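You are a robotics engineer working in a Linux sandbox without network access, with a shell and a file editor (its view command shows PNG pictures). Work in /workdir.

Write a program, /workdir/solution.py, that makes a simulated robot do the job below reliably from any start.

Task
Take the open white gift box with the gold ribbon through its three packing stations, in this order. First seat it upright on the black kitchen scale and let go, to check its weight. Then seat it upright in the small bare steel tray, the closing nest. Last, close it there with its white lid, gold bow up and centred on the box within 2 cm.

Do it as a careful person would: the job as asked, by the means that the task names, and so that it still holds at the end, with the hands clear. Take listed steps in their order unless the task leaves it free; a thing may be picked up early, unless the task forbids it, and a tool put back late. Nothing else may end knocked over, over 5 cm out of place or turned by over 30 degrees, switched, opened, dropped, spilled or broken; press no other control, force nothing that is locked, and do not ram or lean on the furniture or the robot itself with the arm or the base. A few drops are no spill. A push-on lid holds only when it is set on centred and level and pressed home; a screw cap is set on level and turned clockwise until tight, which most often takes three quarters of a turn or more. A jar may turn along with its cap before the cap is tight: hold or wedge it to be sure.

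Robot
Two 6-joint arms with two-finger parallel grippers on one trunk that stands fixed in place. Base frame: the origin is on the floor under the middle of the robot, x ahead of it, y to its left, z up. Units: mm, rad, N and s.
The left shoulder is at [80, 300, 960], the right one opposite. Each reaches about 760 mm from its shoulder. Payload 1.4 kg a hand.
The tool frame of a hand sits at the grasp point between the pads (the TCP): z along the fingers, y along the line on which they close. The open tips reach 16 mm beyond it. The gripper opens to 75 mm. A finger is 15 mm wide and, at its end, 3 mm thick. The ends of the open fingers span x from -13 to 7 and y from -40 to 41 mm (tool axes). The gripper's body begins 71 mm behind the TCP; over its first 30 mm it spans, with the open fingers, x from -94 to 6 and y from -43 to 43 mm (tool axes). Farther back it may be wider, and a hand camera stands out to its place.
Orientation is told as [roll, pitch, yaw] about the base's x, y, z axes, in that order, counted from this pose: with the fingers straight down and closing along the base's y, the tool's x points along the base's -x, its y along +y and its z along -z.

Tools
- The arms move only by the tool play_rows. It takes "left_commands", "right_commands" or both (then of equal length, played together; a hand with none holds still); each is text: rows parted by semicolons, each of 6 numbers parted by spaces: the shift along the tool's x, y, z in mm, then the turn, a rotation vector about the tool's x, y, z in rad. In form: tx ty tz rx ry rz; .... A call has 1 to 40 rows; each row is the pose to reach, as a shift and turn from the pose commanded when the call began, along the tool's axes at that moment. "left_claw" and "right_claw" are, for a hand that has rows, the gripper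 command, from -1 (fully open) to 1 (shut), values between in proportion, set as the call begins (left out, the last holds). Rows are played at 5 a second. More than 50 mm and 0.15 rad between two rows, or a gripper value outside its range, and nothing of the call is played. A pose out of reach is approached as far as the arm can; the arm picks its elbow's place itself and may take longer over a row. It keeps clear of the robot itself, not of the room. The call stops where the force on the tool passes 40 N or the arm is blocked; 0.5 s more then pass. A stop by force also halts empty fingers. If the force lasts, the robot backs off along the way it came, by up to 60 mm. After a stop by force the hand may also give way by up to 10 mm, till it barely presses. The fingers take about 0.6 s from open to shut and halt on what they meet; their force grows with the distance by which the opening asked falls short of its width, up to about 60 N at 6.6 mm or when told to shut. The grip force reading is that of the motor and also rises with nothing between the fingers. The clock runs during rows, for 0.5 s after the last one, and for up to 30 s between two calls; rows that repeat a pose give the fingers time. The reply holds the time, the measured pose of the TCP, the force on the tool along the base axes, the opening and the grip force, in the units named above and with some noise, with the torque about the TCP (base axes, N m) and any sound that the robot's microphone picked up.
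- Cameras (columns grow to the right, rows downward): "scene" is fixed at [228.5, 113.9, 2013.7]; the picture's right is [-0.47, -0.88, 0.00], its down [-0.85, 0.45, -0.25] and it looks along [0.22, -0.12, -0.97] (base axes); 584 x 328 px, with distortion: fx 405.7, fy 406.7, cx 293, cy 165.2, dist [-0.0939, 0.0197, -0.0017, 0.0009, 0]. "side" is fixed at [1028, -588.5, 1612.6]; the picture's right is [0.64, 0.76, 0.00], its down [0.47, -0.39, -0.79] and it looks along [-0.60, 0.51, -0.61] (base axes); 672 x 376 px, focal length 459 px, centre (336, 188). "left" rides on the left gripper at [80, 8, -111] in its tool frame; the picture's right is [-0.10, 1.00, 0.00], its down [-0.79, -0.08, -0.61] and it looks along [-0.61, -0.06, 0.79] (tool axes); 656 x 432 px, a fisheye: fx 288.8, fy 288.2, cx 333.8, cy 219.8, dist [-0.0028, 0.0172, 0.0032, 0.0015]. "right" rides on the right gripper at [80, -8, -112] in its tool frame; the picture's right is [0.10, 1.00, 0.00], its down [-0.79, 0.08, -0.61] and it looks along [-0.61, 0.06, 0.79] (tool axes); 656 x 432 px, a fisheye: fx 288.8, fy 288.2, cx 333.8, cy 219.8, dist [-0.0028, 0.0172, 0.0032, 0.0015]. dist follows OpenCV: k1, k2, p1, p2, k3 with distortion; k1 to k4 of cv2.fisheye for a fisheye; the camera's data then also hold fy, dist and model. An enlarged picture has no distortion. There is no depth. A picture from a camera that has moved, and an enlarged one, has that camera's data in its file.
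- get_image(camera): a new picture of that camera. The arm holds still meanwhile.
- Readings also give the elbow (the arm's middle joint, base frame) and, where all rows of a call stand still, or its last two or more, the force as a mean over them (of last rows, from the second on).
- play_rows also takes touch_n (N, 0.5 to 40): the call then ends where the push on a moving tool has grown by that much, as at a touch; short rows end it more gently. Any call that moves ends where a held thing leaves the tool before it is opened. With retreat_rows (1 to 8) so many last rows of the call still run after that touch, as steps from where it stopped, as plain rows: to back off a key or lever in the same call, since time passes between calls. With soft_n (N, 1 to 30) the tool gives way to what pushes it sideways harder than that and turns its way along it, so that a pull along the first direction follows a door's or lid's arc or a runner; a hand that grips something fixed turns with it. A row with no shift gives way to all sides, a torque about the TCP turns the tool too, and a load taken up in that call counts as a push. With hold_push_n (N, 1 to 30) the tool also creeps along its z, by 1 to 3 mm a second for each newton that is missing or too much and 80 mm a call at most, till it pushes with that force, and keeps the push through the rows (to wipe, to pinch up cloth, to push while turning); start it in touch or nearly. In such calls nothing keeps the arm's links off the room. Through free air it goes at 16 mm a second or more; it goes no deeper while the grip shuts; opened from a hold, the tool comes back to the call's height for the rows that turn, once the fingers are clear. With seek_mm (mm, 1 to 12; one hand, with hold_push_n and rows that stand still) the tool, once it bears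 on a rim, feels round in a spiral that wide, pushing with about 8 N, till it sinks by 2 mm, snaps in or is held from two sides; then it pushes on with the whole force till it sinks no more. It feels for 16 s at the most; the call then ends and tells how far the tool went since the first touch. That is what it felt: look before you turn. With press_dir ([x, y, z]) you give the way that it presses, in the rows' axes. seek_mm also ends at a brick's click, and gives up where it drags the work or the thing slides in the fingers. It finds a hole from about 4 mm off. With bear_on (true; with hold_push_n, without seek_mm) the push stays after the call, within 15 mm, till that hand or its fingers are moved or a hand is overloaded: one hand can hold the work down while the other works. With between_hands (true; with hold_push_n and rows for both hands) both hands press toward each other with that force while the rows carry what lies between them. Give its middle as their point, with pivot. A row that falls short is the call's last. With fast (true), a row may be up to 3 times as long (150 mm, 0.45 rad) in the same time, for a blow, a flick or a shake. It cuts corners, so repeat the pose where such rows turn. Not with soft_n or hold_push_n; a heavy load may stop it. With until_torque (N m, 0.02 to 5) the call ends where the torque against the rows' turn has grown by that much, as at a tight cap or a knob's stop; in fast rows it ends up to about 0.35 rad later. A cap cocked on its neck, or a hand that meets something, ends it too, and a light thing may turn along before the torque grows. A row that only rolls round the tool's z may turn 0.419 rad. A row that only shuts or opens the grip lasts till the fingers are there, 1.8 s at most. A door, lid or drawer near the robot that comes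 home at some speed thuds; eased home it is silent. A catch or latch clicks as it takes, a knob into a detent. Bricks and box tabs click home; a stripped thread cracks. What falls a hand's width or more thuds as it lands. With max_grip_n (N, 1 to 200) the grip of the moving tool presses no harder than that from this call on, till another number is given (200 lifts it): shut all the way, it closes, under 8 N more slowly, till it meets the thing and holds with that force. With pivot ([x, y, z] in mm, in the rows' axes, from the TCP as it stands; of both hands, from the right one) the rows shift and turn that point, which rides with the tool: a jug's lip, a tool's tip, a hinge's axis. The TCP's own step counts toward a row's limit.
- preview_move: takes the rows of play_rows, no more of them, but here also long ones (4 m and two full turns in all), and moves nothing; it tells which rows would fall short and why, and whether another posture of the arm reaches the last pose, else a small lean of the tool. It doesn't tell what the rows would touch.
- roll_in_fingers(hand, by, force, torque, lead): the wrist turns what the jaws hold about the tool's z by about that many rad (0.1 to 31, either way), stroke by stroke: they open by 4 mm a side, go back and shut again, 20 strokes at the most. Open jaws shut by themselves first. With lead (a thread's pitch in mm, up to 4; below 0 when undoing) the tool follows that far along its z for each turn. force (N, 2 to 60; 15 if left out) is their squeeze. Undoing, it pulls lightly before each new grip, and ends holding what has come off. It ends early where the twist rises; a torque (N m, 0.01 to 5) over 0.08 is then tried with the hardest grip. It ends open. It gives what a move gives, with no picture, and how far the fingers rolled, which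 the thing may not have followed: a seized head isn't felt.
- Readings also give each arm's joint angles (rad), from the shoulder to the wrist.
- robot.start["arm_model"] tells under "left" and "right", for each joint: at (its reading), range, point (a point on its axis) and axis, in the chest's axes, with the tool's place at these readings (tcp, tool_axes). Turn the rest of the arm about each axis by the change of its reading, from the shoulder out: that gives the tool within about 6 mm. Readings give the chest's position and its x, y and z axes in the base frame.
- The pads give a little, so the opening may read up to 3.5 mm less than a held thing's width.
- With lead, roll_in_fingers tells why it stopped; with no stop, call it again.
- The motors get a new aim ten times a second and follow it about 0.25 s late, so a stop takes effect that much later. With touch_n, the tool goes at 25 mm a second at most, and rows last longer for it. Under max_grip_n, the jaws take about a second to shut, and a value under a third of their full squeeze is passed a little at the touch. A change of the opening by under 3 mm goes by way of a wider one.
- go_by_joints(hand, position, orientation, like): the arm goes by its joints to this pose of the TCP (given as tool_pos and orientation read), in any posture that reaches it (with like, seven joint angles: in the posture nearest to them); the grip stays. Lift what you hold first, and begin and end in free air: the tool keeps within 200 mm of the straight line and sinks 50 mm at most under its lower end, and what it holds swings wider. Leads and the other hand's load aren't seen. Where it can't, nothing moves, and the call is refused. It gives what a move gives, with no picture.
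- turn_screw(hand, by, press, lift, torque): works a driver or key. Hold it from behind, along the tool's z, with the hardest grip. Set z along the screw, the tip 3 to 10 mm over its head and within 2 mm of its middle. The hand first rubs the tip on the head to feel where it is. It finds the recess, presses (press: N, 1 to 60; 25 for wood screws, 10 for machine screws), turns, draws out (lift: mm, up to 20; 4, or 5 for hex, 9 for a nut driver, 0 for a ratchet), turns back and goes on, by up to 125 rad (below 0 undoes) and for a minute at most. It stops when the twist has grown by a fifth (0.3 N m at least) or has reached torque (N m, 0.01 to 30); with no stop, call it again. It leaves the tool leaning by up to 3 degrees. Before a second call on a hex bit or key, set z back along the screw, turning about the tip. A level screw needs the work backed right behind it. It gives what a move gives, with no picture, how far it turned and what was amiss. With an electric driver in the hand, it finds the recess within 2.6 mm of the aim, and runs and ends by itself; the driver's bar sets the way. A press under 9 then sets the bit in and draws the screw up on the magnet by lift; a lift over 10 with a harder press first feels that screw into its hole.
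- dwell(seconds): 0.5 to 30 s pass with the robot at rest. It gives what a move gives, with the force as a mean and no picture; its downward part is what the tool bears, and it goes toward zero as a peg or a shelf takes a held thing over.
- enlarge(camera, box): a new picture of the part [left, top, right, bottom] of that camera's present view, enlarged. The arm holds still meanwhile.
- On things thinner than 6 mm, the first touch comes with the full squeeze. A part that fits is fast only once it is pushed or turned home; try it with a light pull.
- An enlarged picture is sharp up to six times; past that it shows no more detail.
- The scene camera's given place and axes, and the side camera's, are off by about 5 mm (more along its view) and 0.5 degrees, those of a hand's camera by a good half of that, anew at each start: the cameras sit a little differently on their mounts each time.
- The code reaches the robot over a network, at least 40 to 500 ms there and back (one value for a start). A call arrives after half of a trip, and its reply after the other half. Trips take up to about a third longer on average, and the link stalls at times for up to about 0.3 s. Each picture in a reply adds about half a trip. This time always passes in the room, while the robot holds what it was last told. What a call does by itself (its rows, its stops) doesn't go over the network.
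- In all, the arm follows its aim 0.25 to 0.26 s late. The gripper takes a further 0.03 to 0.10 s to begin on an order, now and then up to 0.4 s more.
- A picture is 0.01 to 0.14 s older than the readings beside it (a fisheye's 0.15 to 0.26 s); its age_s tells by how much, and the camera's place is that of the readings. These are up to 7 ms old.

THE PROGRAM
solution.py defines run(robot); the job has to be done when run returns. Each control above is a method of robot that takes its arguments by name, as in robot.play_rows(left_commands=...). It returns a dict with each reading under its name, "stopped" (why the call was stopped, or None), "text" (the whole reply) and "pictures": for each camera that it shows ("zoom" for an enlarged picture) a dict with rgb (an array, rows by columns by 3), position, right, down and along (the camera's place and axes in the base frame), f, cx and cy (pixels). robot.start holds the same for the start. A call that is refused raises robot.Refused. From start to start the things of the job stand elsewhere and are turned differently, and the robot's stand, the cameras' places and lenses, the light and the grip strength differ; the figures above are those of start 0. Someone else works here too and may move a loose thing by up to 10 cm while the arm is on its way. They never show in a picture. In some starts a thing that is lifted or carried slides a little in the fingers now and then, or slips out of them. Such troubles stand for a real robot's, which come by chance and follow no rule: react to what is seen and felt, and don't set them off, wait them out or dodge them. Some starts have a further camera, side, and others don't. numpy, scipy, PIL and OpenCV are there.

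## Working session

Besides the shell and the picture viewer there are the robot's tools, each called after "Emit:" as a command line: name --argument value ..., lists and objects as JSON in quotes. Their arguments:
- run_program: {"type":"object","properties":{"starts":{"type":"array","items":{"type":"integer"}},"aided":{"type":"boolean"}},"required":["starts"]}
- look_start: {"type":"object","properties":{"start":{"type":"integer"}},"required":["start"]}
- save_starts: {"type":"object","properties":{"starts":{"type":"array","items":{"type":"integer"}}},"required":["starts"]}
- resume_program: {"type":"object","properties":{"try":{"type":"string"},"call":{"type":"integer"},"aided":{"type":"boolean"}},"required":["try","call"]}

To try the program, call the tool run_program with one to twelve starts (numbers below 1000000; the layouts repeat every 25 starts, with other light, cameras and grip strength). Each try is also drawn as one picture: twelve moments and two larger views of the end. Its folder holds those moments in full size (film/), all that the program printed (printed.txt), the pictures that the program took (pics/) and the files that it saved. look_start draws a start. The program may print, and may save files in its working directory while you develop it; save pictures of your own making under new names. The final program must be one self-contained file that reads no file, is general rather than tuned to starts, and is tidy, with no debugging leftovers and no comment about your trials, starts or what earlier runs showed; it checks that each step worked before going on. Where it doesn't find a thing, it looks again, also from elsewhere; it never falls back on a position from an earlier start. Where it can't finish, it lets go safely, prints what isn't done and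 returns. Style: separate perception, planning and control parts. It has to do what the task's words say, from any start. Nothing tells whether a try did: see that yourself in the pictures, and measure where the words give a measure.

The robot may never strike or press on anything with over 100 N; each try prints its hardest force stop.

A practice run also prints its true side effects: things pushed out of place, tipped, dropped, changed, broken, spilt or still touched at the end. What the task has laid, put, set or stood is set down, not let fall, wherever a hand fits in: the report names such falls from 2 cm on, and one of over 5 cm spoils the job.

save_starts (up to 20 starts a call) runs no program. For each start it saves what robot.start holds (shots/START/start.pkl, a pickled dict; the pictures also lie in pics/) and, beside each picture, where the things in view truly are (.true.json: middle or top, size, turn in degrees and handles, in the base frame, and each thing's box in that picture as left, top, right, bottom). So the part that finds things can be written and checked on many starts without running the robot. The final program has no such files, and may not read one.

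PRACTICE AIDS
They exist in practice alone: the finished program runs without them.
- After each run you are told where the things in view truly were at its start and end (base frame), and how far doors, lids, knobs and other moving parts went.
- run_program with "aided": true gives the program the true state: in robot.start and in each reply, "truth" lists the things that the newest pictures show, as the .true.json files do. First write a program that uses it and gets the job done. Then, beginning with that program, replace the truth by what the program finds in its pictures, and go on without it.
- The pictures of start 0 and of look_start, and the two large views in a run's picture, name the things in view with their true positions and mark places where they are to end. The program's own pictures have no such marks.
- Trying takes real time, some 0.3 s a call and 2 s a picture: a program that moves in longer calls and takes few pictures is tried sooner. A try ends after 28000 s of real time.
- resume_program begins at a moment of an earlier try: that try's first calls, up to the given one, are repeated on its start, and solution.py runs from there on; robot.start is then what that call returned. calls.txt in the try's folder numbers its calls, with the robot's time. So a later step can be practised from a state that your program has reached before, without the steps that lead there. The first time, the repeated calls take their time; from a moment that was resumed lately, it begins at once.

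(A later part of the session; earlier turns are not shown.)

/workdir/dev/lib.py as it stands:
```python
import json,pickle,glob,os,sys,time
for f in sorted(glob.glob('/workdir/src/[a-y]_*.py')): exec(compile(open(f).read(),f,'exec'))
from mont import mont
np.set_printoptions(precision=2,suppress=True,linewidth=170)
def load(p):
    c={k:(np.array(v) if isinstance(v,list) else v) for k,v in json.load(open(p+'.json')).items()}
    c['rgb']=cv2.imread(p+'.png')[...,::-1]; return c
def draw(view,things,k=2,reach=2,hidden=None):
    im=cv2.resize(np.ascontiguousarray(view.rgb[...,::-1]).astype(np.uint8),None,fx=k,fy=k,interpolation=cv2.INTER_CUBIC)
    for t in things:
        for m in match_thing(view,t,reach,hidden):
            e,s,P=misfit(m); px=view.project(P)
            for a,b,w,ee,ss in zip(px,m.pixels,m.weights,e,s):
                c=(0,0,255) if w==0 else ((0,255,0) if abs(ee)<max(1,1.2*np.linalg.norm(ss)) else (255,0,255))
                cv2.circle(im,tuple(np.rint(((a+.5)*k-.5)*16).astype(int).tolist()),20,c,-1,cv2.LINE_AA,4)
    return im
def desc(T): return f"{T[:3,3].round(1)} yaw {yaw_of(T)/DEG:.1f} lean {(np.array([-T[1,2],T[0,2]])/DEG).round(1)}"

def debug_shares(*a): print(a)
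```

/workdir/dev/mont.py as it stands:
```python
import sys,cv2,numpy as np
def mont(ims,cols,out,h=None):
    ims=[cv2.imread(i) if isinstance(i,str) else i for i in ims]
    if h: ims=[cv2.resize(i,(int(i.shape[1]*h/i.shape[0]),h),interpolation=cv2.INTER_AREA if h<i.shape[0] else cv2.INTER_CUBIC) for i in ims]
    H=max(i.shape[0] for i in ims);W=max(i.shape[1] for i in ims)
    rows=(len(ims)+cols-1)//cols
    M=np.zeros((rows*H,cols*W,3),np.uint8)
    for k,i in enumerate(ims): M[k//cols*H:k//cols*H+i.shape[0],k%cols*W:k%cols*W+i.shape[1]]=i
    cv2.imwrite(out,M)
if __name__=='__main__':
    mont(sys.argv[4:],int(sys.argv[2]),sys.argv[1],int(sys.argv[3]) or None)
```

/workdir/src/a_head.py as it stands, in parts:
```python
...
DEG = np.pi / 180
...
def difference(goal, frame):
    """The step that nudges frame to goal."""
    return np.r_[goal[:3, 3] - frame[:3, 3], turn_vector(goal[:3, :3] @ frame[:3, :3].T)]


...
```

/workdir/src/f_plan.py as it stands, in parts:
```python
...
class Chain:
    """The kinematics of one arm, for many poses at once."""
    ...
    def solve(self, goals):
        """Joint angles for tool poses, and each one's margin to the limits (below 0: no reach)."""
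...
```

```bash
cd /workdir; grep -v 'confirm .* True' runs/010_start5/debug.txt | cut -c1-215
```

```text
[20] sight right scale True tries 1 [0.92]x0 shift [-20.1   6.5  -6.3] twist [ 2.5  1.  -0.4]
[23] sight left box True tries 1 [0.96]x0 shift [-16.1  11.1   1.3] twist [-0.1  0.1 -3.7]
[25] sight left box True tries 1 [0.96]x0 shift [-16.8   9.2   1.3] twist [-0.2  0.3 -3.8]
[27] sight left box True tries 1 [0.96]x0 shift [-17.5  10.9   1.1] twist [-0.4  0.  -3.8]
[31] at grasp box [466.9 399.8 910. ] y56.9 l[ 0. -0.] off [ 89.4 236.  -18. ]  | T ([484.0, 390.0, 958.0], -123.0, 0, 910.0) | lag [-0.8  0.9 -6.4] w 75.2 g [64.  0. 67.] 45.0
[32] gripped box [466.9 399.8 910. ] y56.9 l[ 0. -0.] off [ 89.4 236.  -18. ]  | T ([484.0, 390.0, 959.0], -123.0, 0, 910.0) | lag [-0.2  0.6 -5.3] w 2.4 g [65. -1. 66.] 45.0
[33] lifted box [466.9 399.8 910. ] y56.9 l[ 0. -0.] off [ 89.4 236.  -18. ]  | T ([481.0, 389.0, 1006.0], -123.0, 0, 958.0) | lag [-1.8 -0.4 -1.7] w 2.4 g [65. -1. 66.] 45.0
[38] watch box [505.9 208.7 944.9] y89.0 l[1.2 1.1] off [ 4.5  3.8 19.6] [0.92 0.88 0.66 0.94]x1 | T ([523.0, 199.0, 995.0], -90.0, 2, 943.0) | lag [-2.6 -0.3 -3.4] w 2.4 g [67.  0. 69.] 45.0
[41] watch box [509.9 205.1 932.8] y89.8 l[-0.2  0.4] off [0.4 0.5 5.5] [0.95 0.94 0.64 0.88]x1 | T ([527.0, 196.0, 983.0], -90.0, 1, 933.0) | lag [-2.  -0.9 -5.5] w 2.4 g [67.  0. 69.] 45.1
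[44] watch box [512.6 205.  927.2] y89.8 l[-0.2 -0.3] off [ 3.   0.8 -0.2] [0.95 0.98 0.64 0.88]x1 | T ([529.0, 196.0, 977.0], -90.0, 0, 928.0) | lag [-0.3 -0.9 -1.5] w 2.4 g [67.  0. 68.] 45.1
[51] done box [512.4 205.4 927.2] y89.9 l[ 0.  -0.2] off [ 3.   1.1 -0.5] [0.96 0.98 0.61 0.96]x1 | T ([529.0, 196.0, 976.0], -90.0, 0, 928.0) | lag [1.2 0.7 0.8] w 75.2 g [67.  0. 68.] 45.1
[60] sight right tray True tries 1 [1.]x0 shift [-21.5   5.4  -4.1] twist [0.8 2.9 0.6]
[63] sight left box True tries 1 [0.97]x0 shift [-15.2  11.5   1. ] twist [-0.5  0.4 -3.3]
[65] sight left box True tries 1 [0.95]x0 shift [-15.7   9.    1.1] twist [-0.4  0.4 -3. ]
[67] sight left box True tries 1 [0.97]x0 shift [-16.3   9.5   1.5] twist [-0.2 -0.2 -3.1]
[72] at grasp box [511.9 205.3 928. ] y89.9 l[0. 0.] off [ 65.9 244.4  16. ]  | T ([529.0, 196.0, 976.0], -90.0, 0, 928.0) | lag [ 0.3 -1.3  3.1] w 75.2 g [64.  0. 67.] 45.0
[73] gripped box [511.9 205.3 928. ] y89.9 l[0. 0.] off [ 65.9 244.4  16. ]  | T ([528.0, 196.0, 977.0], -90.0, 0, 928.0) | lag [ 0.5 -0.5  2.6] w 2.4 g [63. -1. 68.] 45.1
[74] lifted box [511.9 205.3 928. ] y89.9 l[0. 0.] off [ 65.9 244.4  16. ]  | T ([525.0, 196.0, 1001.0], -90.0, 1, 951.0) | lag [-2.8  0.4 -7.4] w 2.4 g [63. -1. 68.] 45.1
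[79] watch box [429.  -26.8 949.2] y84.9 l[3.3 0.7] off [ 4.9  2.8 42. ] [0.96 0.77 0.69 1.  ]x2 | T ([447.0, -36.0, 995.0], -95.0, 2, 944.0) | lag [-1.7  1.6 -2.5] w 2.4 g [67. -1. 64.] 45.4
[82] watch box [431.3 -30.5 926.7] y84.7 l[-1.1  0.8] off [ 2.3  1.9 16.9] [0.8  0.96 0.87 0.96]x1 | T ([449.0, -39.0, 974.0], -95.0, 1, 924.0) | lag [-2.3 -0.6 -5.9] w 2.4 g [64. -2. 68.] 45.6
[85] watch box [436.3 -26.6 926.4] y85.4 l[-0.2 -0.6] off [ 3.   3.2 15.2] [0.97 0.9  0.91 0.96]x1 | T ([453.0, -36.0, 974.0], -94.0, 1, 924.0) | lag [-1.2  2.3 -6.2] w 2.4 g [64. -1. 68.] 45.3
[88] watch box [430.7 -31.1 933. ] y85.2 l[-0.2  0.4] off [ 2.4  2.3 21.6] [1.   0.9  0.97 0.95]x1 | T ([449.0, -40.0, 980.0], -95.0, 1, 930.0) | lag [-2.7  0.7 -0.5] w 2.4 g [64. -2. 67.] 45.9
[91] watch box [433.4 -29.1 923.2] y84.6 l[-0.2 -0.1] off [ 1.   0.9 11.6] [0.87 0.79 0.87 0.96]x1 | T ([450.0, -38.0, 971.0], -95.0, 1, 921.0) | lag [-2.7  1.2 -1.8] w 2.4 g [65. -1. 69.] 45.7
[94] watch box [435.9 -31.2 917.3] y84.8 l[-0.7 -0.7] off [3.6 2.6 6.9] [0.86 0.83 0.97 0.99]x1 | T ([453.0, -40.0, 965.0], -95.0, 2, 914.0) | lag [-0.7 -0.5  6.5] w 2.4 g [65. -1. 68.] 45.9
[98] watch box [432.9 -30.3 939.5] y85.2 l[-0.4  0. ] off [ 0.1  1.8 28. ] [0.98 0.86 0.99 0.96]x1 | T ([450.0, -38.0, 987.0], -95.0, 1, 937.0) | lag [-2.7  0.9 -2.3] w 2.4 g [65. -2. 68.] 45.9
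[101] watch box [434.1 -26.5 925.5] y84.8 l[ 0.4 -0.2] off [ 1.6  2.6 14.2] [0.99 0.86 0.96 1.  ]x1 | T ([451.0, -37.0, 974.0], -95.0, 1, 923.0) | lag [-2.5  1.  -2.2] w 2.4 g [64. -1. 69.] 45.8
[104] watch box [431.4 -29.4 929.1] y85.4 l[-0.1  0.2] off [ 1.9  1.3 17.5] [0.95 0.92 0.99 1.  ]x1 | T ([449.0, -38.0, 976.0], -95.0, 1, 927.0) | lag [-2.7  1.2 -1.2] w 2.4 g [65. -2. 67.] 45.9
[107] watch box [432.3 -29.8 917.2] y85.2 l[-0.7  0. ] off [0.5 1.7 6.1] [0.83 0.84 1.   0.97]x1 | T ([450.0, -38.0, 965.0], -95.0, 1, 915.0) | lag [-2.2  1.4  1.1] w 2.4 g [65. -2. 69.] 45.8
[110] watch box [434.8 -30.8 917.2] y85.1 l[-0.7 -0.5] off [2.2 2.4 6.5] [1.   0.86 0.99 0.95]x1 | T ([452.0, -39.0, 965.0], -95.0, 2, 914.0) | lag [-0.6 -0.2 10. ] w 2.4 g [64. -1. 67.] 46.0
[114] watch box [432.5 -29.7 935.5] y85.4 l[-0.2  0. ] off [ 0.8  1.6 23.7] [1.   0.91 0.99 0.99]x1 | T ([450.0, -38.0, 983.0], -95.0, 1, 933.0) | lag [-2.   1.4 -2. ] w 2.4 g [65. -2. 68.] 46.0
[117] watch box [432.8 -28.7 927.4] y84.8 l[-0.1 -0.1] off [ 0.5  0.6 15.7] [0.87 0.87 0.99 0.97]x1 | T ([450.0, -38.0, 975.0], -95.0, 1, 926.0) | lag [-3.   1.1 -1. ] w 2.4 g [65. -1. 68.] 45.8
[120] watch box [432.6 -28.9 916.5] y84.8 l[-0.5 -0.2] off [0.8 1.2 5.3] [0.88 0.78 1.   0.93]x1 | T ([449.0, -37.0, 965.0], -95.0, 1, 915.0) | lag [-3.2  0.9  0.2] w 2.4 g [64. -1. 69.] 45.7
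[123] watch box [434.9 -30.6 917.2] y85.0 l[-0.5 -0.5] off [2.6 2.4 6.3] [1.   0.87 1.   0.91]x1 | T ([452.0, -39.0, 965.0], -95.0, 2, 914.0) | lag [-0.9 -0.7  8.6] w 2.4 g [65. -2. 67.] 46.3
[127] watch box [431.8 -29.3 941.2] y85.0 l[-0.3  0.5] off [ 1.   1.5 30. ] [0.89 0.74 1.   0.95]x2 | T ([449.0, -38.0, 989.0], -95.0, 1, 939.0) | lag [-2.8  0.9  1.8] w 2.4 g [65. -1. 68.] 46.3
[130] watch box [433.2 -27.7 923.1] y84.9 l[-0.1 -0.2] off [ 0.5  0.8 11.4] [0.88 0.88 1.   0.93]x1 | T ([450.0, -37.0, 971.0], -95.0, 1, 921.0) | lag [-2.7  0.8 -1.2] w 2.4 g [65. -1. 68.] 45.8
[133] watch box [435.5 -30.1 916.9] y84.8 l[-0.4 -0.5] off [3.2 2.3 5.9] [1.   0.83 1.   0.91]x1 | T ([452.0, -39.0, 965.0], -95.0, 2, 914.0) | lag [-0.3 -1.3  7.3] w 2.4 g [65. -1. 67.] 46.5
[137] watch box [431.9 -29.  939.8] y85.0 l[1.5 0.4] off [ 0.9  1.2 30.2] [0.94 0.64 0.85 0.99]x3 | T ([450.0, -37.0, 985.0], -95.0, 0, 936.0) | lag [-2.6  0.3 -2.5] w 2.4 g [67. -2. 64.] 46.7
[144] TROUBLE the box does not go down onto the tray 
[153] sight right tray True tries 1 [1.]x0 shift [-18.3   3.4  -4.3] twist [0.1 2.6 1. ]
[156] sight left box False tries 9 [0.44]x0 shift [-16.3   9.5   1.5] twist [-0.2 -0.2 -3.1]
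[158] TROUBLE the left hand does not see the box where it was 
[167] sight right tray True tries 1 [1.]x0 shift [-18.5   3.3  -4.6] twist [0.2 2.5 0.9]
[169] confirm box False [0.47, 0.66] [410.  -31.4 896.6] y85.0 l[-1.4  1.9]
[173] TROUBLE the box has been moved 
[182] sight right tray True tries 1 [1.]x0 shift [-21.    5.5  -4.7] twist [0.8 2.9 0.6]
[185] sight left box True tries 1 [0.97]x0 shift [-14.8  11.7   0.5] twist [-0.6  0.4 -3.3]
[187] sight left box True tries 1 [0.94]x0 shift [-15.7   9.2   1. ] twist [-0.6  0.5 -3.1]
[189] sight left box True tries 1 [0.96]x0 shift [-16.4   9.3   1.1] twist [-0.2 -0.3 -3.2]
[192] at grasp box [516.7 204.8 928. ] y-0.1 l[0. 0.] off [ 68.8 244.5  16. ]  | T ([533.0, 196.0, 976.0], -90.0, 0, 928.0) | lag [-1.4 -1.7 -3.1] w 75.2 g [ 0. 64. 67.] 45.0
[193] gripped box [516.7 204.8 928. ] y-0.1 l[0. 0.] off [ 68.8 244.5  16. ]  | T ([533.0, 195.0, 977.0], -90.0, 0, 928.0) | lag [-1.9 -1.3 -1.4] w 2.4 g [ 1. 64. 68.] 45.1
[194] lifted box [516.7 204.8 928. ] y-0.1 l[0. 0.] off [ 68.8 244.5  16. ]  | T ([530.0, 195.0, 998.0], -90.0, 1, 948.0) | lag [-3.4 -0.5 -8.8] w 2.4 g [ 1. 64. 68.] 45.1
[199] watch box [429.4 -25.4 946.5] y-6.0 l[1.7 0.7] off [ 5.   2.7 37.3] [0.83 0.87 0.95 1.  ]x2 | T ([447.0, -36.0, 994.0], -95.0, 1, 944.0) | lag [-1.7  0.9 -1.7] w 2.4 g [ 1. 65. 70.] 45.1
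[202] watch box [432.6 -27.  922.7] y-5.9 l[0.  0.5] off [ 1.2  1.2 11.3] [0.87 0.92 0.95 0.93]x1 | T ([450.0, -36.0, 971.0], -95.0, 0, 922.0) | lag [-2.   0.4 -5.1] w 2.4 g [ 1. 64. 71.] 45.1
[205] watch box [434.5 -28.9 915.9] y-5.4 l[-0.2 -0.1] off [1.1 1.1 4.3] [0.87 0.81 0.92 0.93]x1 | T ([451.0, -38.0, 963.0], -95.0, 1, 914.0) | lag [ 0.1 -1.   1.7] w 2.4 g [ 2. 65. 69.] 45.3
[212] done box [433.5 -29.3 914.6] y-5.2 l[-0.1  0.5] off [0.7 1.9 3.3] [1.   0.81 0.99 0.92]x1 | T ([452.0, -38.0, 962.0], -95.0, 0, 914.0) | lag [ 0.9 -0.7 -0.9] w 75.2 g [ 2. 65. 69.] 45.3
[221] sight left box True tries 9 [0.79]x0 shift [-15.1  11.   -1.9] twist [-0.6  0.4 -3.5]
[224] sight right lid True tries 1 [0.83]x0 shift [-23.3   9.1  -4.4] twist [ 1.9  1.5 -0.2]
[226] sight right lid True tries 1 [0.88]x0 shift [-24.   11.8  -4.7] twist [ 1.6  1.3 -0.3]
[228] sight right lid True tries 9 [0.71]x0 shift [-24.3  12.3  -5.3] twist [ 2.   1.3 -0.3]
[229] at grasp lid [ 504.6 -241.1  910. ] y173.2 l[0. 0.] off [ 90.8 207.5 -74. ]  | T ([523.0, -252.0, 936.0], 173.0, 0, 910.0) | lag [-3.4  1.6 -1. ] w 75.2 g [ 5.  1. 46.] 45.0
[230] gripped lid [ 504.6 -241.1  910. ] y173.2 l[0. 0.] off [ 90.8 207.5 -74. ]  | T ([523.0, -251.0, 936.0], 173.0, 0, 910.0) | lag [-1.2  1.1  0.6] w 16.8 g [ 4.  0. 45.] 44.9
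[231] STOPPED stopped in row 11 (right hand): the held thing left the tool; the commanded pose is now the measured one
[235] TROUBLE the right arm ended a move early: stopped in row 11 (right hand): the held thing left the tool; the commanded pose is now the measured one 
[237] confirm lid False [0.2, 0.23] [ 504.6 -241.1  910. ] y173.2 l[0. 0.]
[246] sight left box True tries 1 [0.8]x0 shift [-15.3  10.8  -1.9] twist [-0.6  0.5 -3.3]
[249] sight right lid True tries 1 [0.9]x0 shift [-16.5  -9.1  -1. ] twist [-3.   4.2  6.6]
[251] sight right lid True tries 1 [0.82]x0 shift [-19.   -2.6   2.8] twist [-3.3  4.7  6.4]
[253] sight right lid True tries 9 [0.69]x0 shift [-22.    7.4   0.2] twist [-3.9  4.5  6.2]
[257] at grasp lid [ 538.9 -231.5  929.9] y171.9 l[ 8.  -7.9] off [124.9 197.1 -36.2]  | T ([554.0, -244.0, 951.0], 173.0, 11, 910.0) | lag [1.5 1.1 2.1] w 74.4 g [ 5.  1. 46.] 45.0
[258] gripped lid [ 538.9 -231.5  929.9] y171.9 l[ 8.  -7.9] off [124.9 197.1 -36.2]  | T ([554.0, -244.0, 951.0], 172.0, 11, 910.0) | lag [1.5 0.8 2. ] w 16.8 g [ 4.  0. 46.] 45.2
[259] lifted lid [ 538.9 -231.5  929.9] y171.9 l[ 8.  -7.9] off [124.9 197.1 -36.2]  | T ([555.0, -243.0, 1064.0], 173.0, 8, 1025.0) | lag [-1.3 -1.8 -0.3] w 16.8 g [ 4.  0. 46.] 45.2
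[264] watch lid [ 436.7  -32.8 1028. ] y176.4 l[-10.   -4.2] off [ 1.4  4.8 60.6] [0.88 0.8  0.   0.71]x3 | T ([452.0, -38.0, 1052.0], 177.0, 10, 1011.0) | lag [ 0.4  0.9 -5.7] w 16.8 g [ 2.  3. 46.] 41.1
[274] TROUBLE the box is not where it should be [0.86 0.83 0.   0.55]x3
[276] confirm lid False [0.39, 0.38] [ 436.9  -36.  1012. ] y174.6 l[ 0.2 -0.1]
[285] sight left box True tries 1 [0.83]x0 shift [-15.3  10.8  -1.7] twist [-0.6  0.6 -3.5]
[288] sight right lid True tries 1 [0.88]x0 shift [-19.2  -4.6   0.2] twist [-2.2  3.7  4.8]
[290] sight right lid True tries 1 [0.82]x0 shift [-20.9   0.6   0.9] twist [-2.3  3.8  4.8]
[292] sight right lid True tries 9 [0.69]x0 shift [-23.    9.   -1.1] twist [-2.5  3.9  4.7]
[298] at grasp lid [ 543.2 -226.3  928.7] y169.4 l[ 6.6 -8.4] off [132.2 194.3 -38.1]  | T ([558.0, -239.0, 950.0], 170.0, 11, 910.0) | lag [-1.1  1.2 -0.8] w 75.2 g [ 5.  1. 46.] 45.0
[299] gripped lid [ 543.2 -226.3  928.7] y169.4 l[ 6.6 -8.4] off [132.2 194.3 -38.1]  | T ([558.0, -239.0, 951.0], 170.0, 11, 910.0) | lag [-0.8  0.6 -0.9] w 16.8 g [ 6.  1. 44.] 44.6
[300] lifted lid [ 543.2 -226.3  928.7] y169.4 l[ 6.6 -8.4] off [132.2 194.3 -38.1]  | T ([560.0, -241.0, 1057.0], 169.0, 12, 1013.0) | lag [-1.7 -2.2 -1.3] w 16.8 g [ 6.  1. 44.] 44.6
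[312] TROUBLE the box is not where it should be [0.89 0.61 0.   0.13]x3
[314] confirm lid False [0.03, 0.04] [ 443.   -60.5 1026.4] y175.1 l[-11.  -10.1]
[317] confirm box False [0.1, 0.15] [434.3 -28.3 912. ] y-5.2 l[0. 0.]
[321] confirm tray False [0.0] [432.7 -27.4 910. ] y175.0 l[0. 0.]
[323] TROUBLE the box is no longer seated in the tray 
[323] real time 1212
```

```bash
cd /workdir; R=runs/010_start5; S=runs/010_start6; python3 dev/mont.py v/m.png 3 520 $S/fit_116.jpg $S/fit_127.jpg $S/fit_134.jpg $S/fit_182.jpg $S/fit_183.jpg $S/fit_165.jpg $S/fit_192.jpg $S/fit_201.jpg $S/fit_200.jpg
```

```text
(no output)
```

View /workdir/v/m.png

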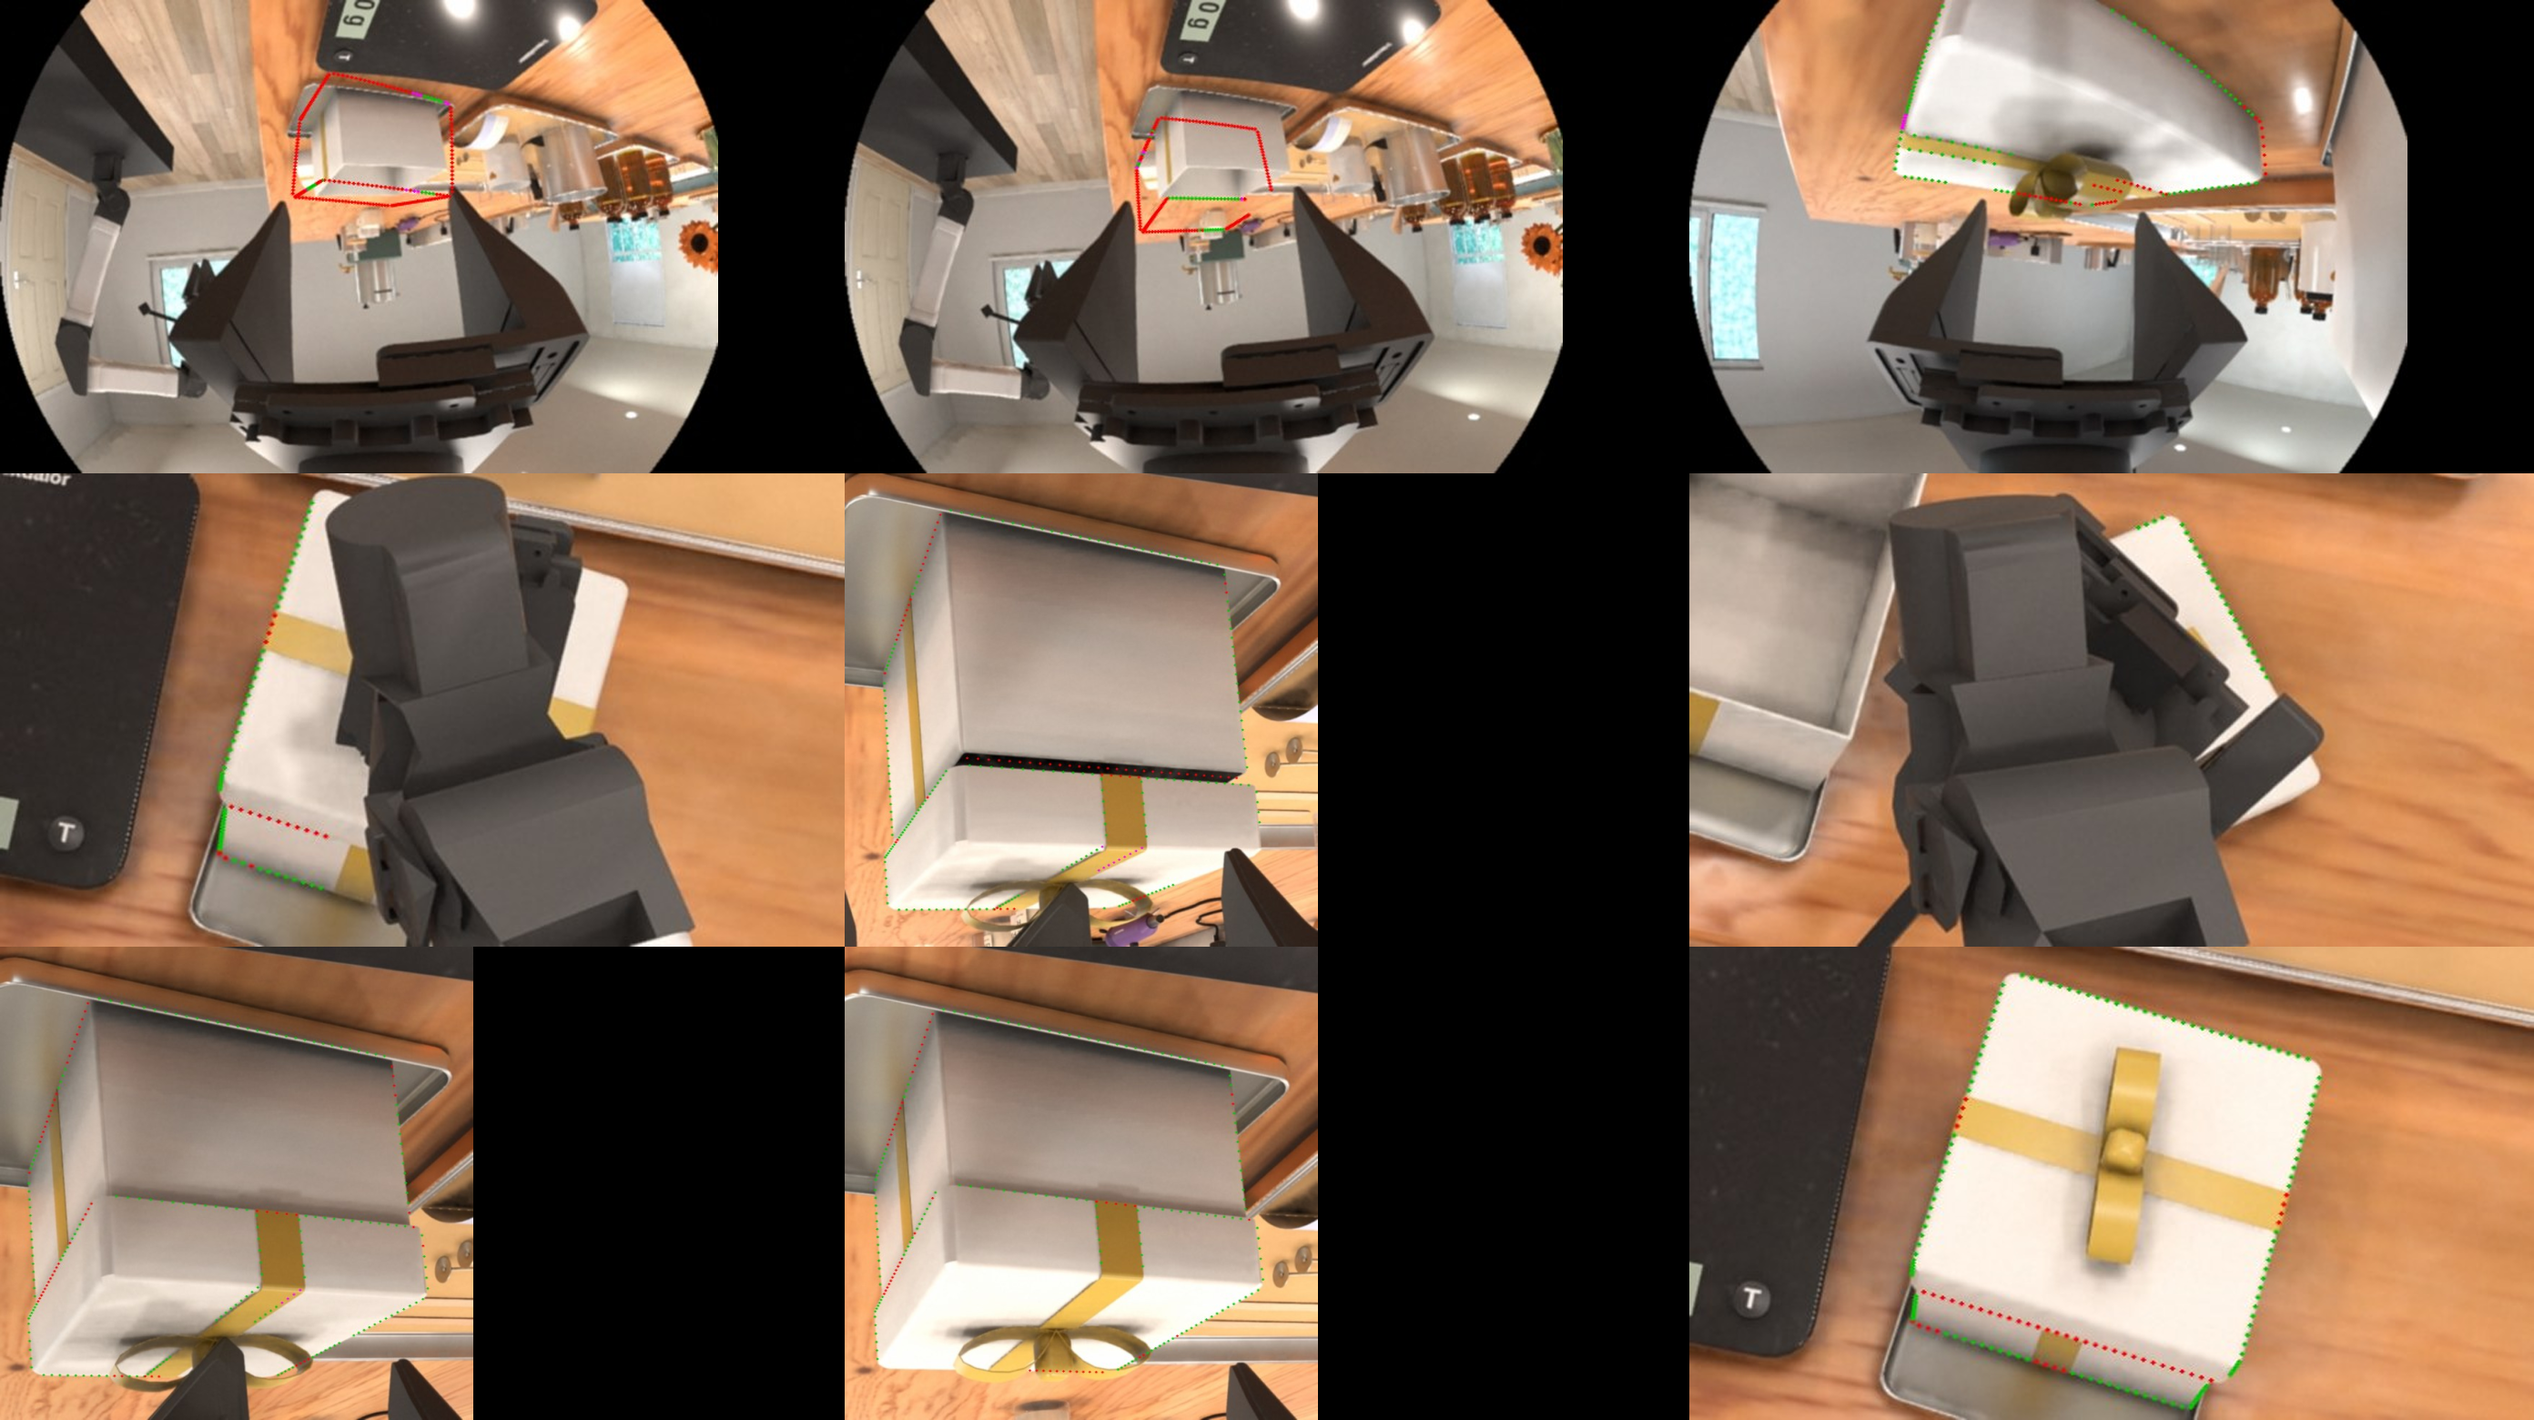

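```bash
cd /workdir; cat > dev/lags.py <<'EOF'
from lib import *
run,s,a,b=sys.argv[1],sys.argv[2],int(sys.argv[3]),int(sys.argv[4])
d=pickle.load(open(f'shots/{s}/start.pkl','rb')); ch={h:Chain(d,h) for h in('left','right')}
for n,side,c,rd,ang,F in pickle.load(open(f'runs/{run}/plays.pkl','rb')):
    if a<=n<=b:
        q=ch[side].solve([c,rd])[0]
        print(n,side[0],'cmd',c[:3,3].round(1),'lag',difference(rd,c)[:3].round(1),(difference(rd,c)[3:]/DEG).round(1),'mrad',((q[1]-q[0])*1000).round().astype(int),F)
EOF
python3 dev/lags.py 010_start5 5 70 136; python3 dev/lags.py 010_start6 6 86 100;  python3 dev/lags.py 010_start6 6 174 196
```

```text
70 l cmd [530.7 261.7 994.4] lag [-1.5 -1.4  0.7] [-0.1 -0.1  0. ] mrad [ 3 -7  6 -1  1  4] [1.9, -0.6, 1.1]
71 l cmd [529.8 261.1 992.9] lag [-0.4 -0.7  2.3] [-0.2 -0.3 -0.1] mrad [ 1 -5  0  0 -2  1] [3.4, -0.9, 2.1]
72 l cmd [528.6 260.4 991.2] lag [ 0.3 -1.3  3.1] [-0.1 -0.4 -0.2] mrad [ 2 -5 -3  0 -2  0] [4.8, 0.0, 3.0]
73 l cmd [528.6 260.4 991.2] lag [ 0.5 -0.5  2.6] [-0.1 -0.3 -0.1] mrad [ 0 -3 -4  2 -2  0] [-2.4, 0.7, -0.1]
74 l cmd [ 528.9  259.1 1026.3] lag [-2.8  0.4 -7.4] [0.2 1.1 0.1] mrad [ 0  3 15  1  2  1] [-3.5, -0.3, -2.8]
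76 l cmd [ 454.5   25.1 1026.3] lag [-2.4  2.8 -3.7] [ 0.6  0.7 -0.3] mrad [-2 -4 13  5 -5 -5] [-3.1, 5.3, -4.2]
77 l cmd [ 454.5   25.1 1018.3] lag [-1.7  1.6 -2.5] [1.1 0.6 0.2] mrad [ 3  8 -8 21 10  1] [2.0, -1.4, 0.9]
80 l cmd [458.4  25.9 997.7] lag [-2.3 -0.6 -5.9] [ 1.1  1.1 -0. ] mrad [  6  17 -12  23   5   2] [1.9, -3.5, 1.5]
83 l cmd [458.9  26.  999. ] lag [-1.2  2.3 -6.2] [1.  0.9 0.5] mrad [ 1 12 -2 15  9  4] [2.5, -3.7, 2.9]
86 l cmd [457.  23. 999.] lag [-2.7  0.7 -0.5] [0.7 0.6 0.1] mrad [  4   4 -11  24   6   4] [0.2, -1.3, 1.8]
89 l cmd [459.1  24.8 992.8] lag [-2.7  1.2 -1.8] [0.7 0.7 0. ] mrad [ 3  3 -4 19  3  2] [3.7, -6.0, 2.0]
92 l cmd [459.1  24.8 976.6] lag [-0.7 -0.5  6.5] [ 0.1 -0.1 -0. ] mrad [  3  -3 -21  24   4   0] [1.7, -3.8, 6.3]
95 l cmd [ 459.1   24.8 1007.8] lag [-2.9  1.6 -6.5] [ 0.8  0.8 -0.1] mrad [ 2  3 13  3  2  0] [-2.6, 2.1, -2.8]
96 l cmd [ 459.1   24.8 1007.8] lag [-2.7  0.9 -2.3] [0.6 0.7 0.1] mrad [ 3  3 -3 18  3  5] [1.8, -2.7, 1.6]
99 l cmd [459.3  26.  995.3] lag [-2.5  1.  -2.2] [ 0.9  0.5 -0.1] mrad [ 4  3 -2 15  6 -2] [0.5, -1.4, 1.2]
102 l cmd [457.8  24.5 995.8] lag [-2.7  1.2 -1.2] [0.7 0.7 0. ] mrad [ 2  3 -8 23  2  2] [1.0, -1.3, 1.7]
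105 l cmd [457.8  24.5 982.7] lag [-2.2  1.4  1.1] [ 0.6  0.5 -0. ] mrad [  1   0 -10  24   2   0] [-3.1, 1.1, 0.3]
108 l cmd [457.8  24.5 972.4] lag [-0.6 -0.2 10. ] [ 0.  -0.1 -0.1] mrad [  1  -7 -30  35   1  -1] [1.6, -2.5, 5.8]
111 l cmd [ 457.8   24.5 1003.7] lag [-3.2  2.4 -5.6] [ 0.8  0.9 -0.1] mrad [ 1  1 11  9  0 -2] [-1.0, 0.5, -2.4]
112 l cmd [ 457.8   24.5 1003.7] lag [-2.   1.4 -2. ] [0.7 0.4 0.1] mrad [ 2  1  1 10  6 -1] [3.1, -2.1, 2.2]
115 l cmd [458.6  25.4 994.9] lag [-3.   1.1 -1. ] [0.7 0.5 0.1] mrad [ 4  0 -3 18  7  3] [1.6, -2.0, 0.5]
118 l cmd [458.6  25.4 983.4] lag [-3.2  0.9  0.2] [0.6 0.4 0.2] mrad [ 5 -2 -4 19  8  4] [1.3, -2.0, 2.4]
121 l cmd [458.6  25.4 974. ] lag [-0.9 -0.7  8.6] [-0.1 -0.4  0. ] mrad [  4  -9 -19  23   6   1] [3.5, -3.7, 7.5]
124 l cmd [ 458.6   25.4 1005.3] lag [-3.3  2.3 -5.9] [0.9 0.7 0. ] mrad [ 2  0 15  4  4  0] [-4.1, 2.9, -5.0]
125 l cmd [ 458.6   25.4 1005.3] lag [-2.8  0.9  1.8] [ 0.6  0.5 -0. ] mrad [  3   0 -13  26   3   1] [0.2, -0.5, 1.2]
128 l cmd [458.7  26.3 991.1] lag [-2.7  0.8 -1.2] [0.5 0.8 0. ] mrad [ 2  3 -8 23  1  4] [1.4, -1.4, 0.3]
131 l cmd [458.7  26.3 975. ] lag [-0.3 -1.3  7.3] [-0.1 -0.2 -0.2] mrad [  3  -4 -22  22   1  -1] [2.6, -3.3, 5.5]
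134 l cmd [ 458.7   26.3 1006.5] lag [-3.4  1.7 -8.3] [ 0.9  1.  -0.2] mrad [ 2  3 18  1 -2 -2] [-3.0, 2.0, -2.9]
135 l cmd [ 458.7   26.3 1006.5] lag [-2.6  0.3 -2.5] [0.5 0.7 0. ] mrad [ 3  5 -4 17  2  4] [1.3, -1.8, 1.2]
87 l cmd [558.8 187.3 990.8] lag [-3.9  0.4 -1.4] [-0.3  0.4  0.2] mrad [  0 -10  15   2  -2   8] [-4.5, 0.6, -1.0]
88 l cmd [558.8 187.3 990.8] lag [-2.3 -0.3  0.4] [ 0.   0.1 -0.1] mrad [ 2 -7  7  3  0  0] [-3.6, 0.8, -0.1]
89 l cmd [ 554.9  187.7 1021.4] lag [ -4.3   0.5 -11.4] [ 0.8  1.6 -0.3] mrad [ 3  6 20  4  2 -5] [-2.1, 0.7, -3.6]
91 l cmd [ 541.8  -28.7 1021.4] lag [-2.7  2.6 -3.1] [ 0.5  0.7 -0.3] mrad [ -2 -12  26  -1  -6  -5] [-9.9, 10.6, -6.5]
92 l cmd [ 541.8  -28.7 1013.4] lag [ -2.6   0.3 -12.9] [1.3 1.2 0.1] mrad [ 5 14 13  5  8  1] [8.5, -7.4, 2.7]
95 l cmd [ 544.1  -29.8 1007.6] lag [ -3.   -0.6 -14.8] [1.3 1.7 0. ] mrad [ 5 24 -3 18  3  5] [4.3, -4.6, 0.7]
98 l cmd [544.1 -29.8 989.7] lag [-0.  -1.8 -8.3] [0.6 0.8 0.1] mrad [  3  23 -16  12   3   4] [8.4, -7.0, 2.9]
174 r cmd [ 530.4 -271.   955.9] lag [ 1.6 -1.7  3.3] [-0.2 -0.5 -0.4] mrad [-2 -2 -6  0  8  1] [-1.1, -0.1, 0.1]
175 r cmd [ 532.2 -272.3 1092.4] lag [-0.4 -0.5  0.8] [-0.2  0.1 -0. ] mrad [ 0  2 -6  6  3 -1] [-9.3, -2.4, -7.0]
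177 r cmd [ 541.8  -94.4 1092.4] lag [ 0.5 -5.4  0.5] [ 0.  -0.2 -0.9] mrad [ -8 -13  20  -9   6   6] [-9.9, -6.5, -7.9]
178 r cmd [ 541.8  -94.4 1084.4] lag [ 1.  -1.  -7.5] [-0.7  1.1 -0.5] mrad [ -1  22 -15  18   6   4] [6.2, 3.9, 5.0]
181 r cmd [ 534.2  -97.4 1076.5] lag [ 0.8 -1.3 -6.8] [-0.6  1.  -0.6] mrad [-1 16 -6 11  8  6] [9.1, 5.9, 4.9]
184 r cmd [ 534.5  -96.1 1077.6] lag [ 1.6 -1.4 -7.3] [-0.6  1.2 -0.6] mrad [ -2  24 -19  21   5   5] [6.3, 4.8, 4.2]
187 r cmd [ 534.5  -96.1 1061.6] lag [ 1.4 -0.9 -7. ] [-0.6  1.2 -0.5] mrad [ -2  23 -19  21   4   5] [5.8, 3.2, 3.2]
190 r cmd [ 534.5  -96.1 1050.7] lag [ 1.4 -1.2 -7.4] [-0.6  1.2 -0.6] mrad [ -2  23 -18  20   6   6] [5.7, 2.7, 1.5]
193 r cmd [ 534.5  -96.1 1042.1] lag [ 1.9 -0.9 -3.3] [-0.4  0.7 -0.6] mrad [ -1  19 -22  19   8   6] [8.7, 4.8, 3.8]
196 r cmd [ 536.4  -97.  1038.8] lag [-1.  -1.  -0.7] [-0.2  0.3  0. ] mrad [-1 -1  2  4  0 -1] [2.5, 2.1, 0.6]
```

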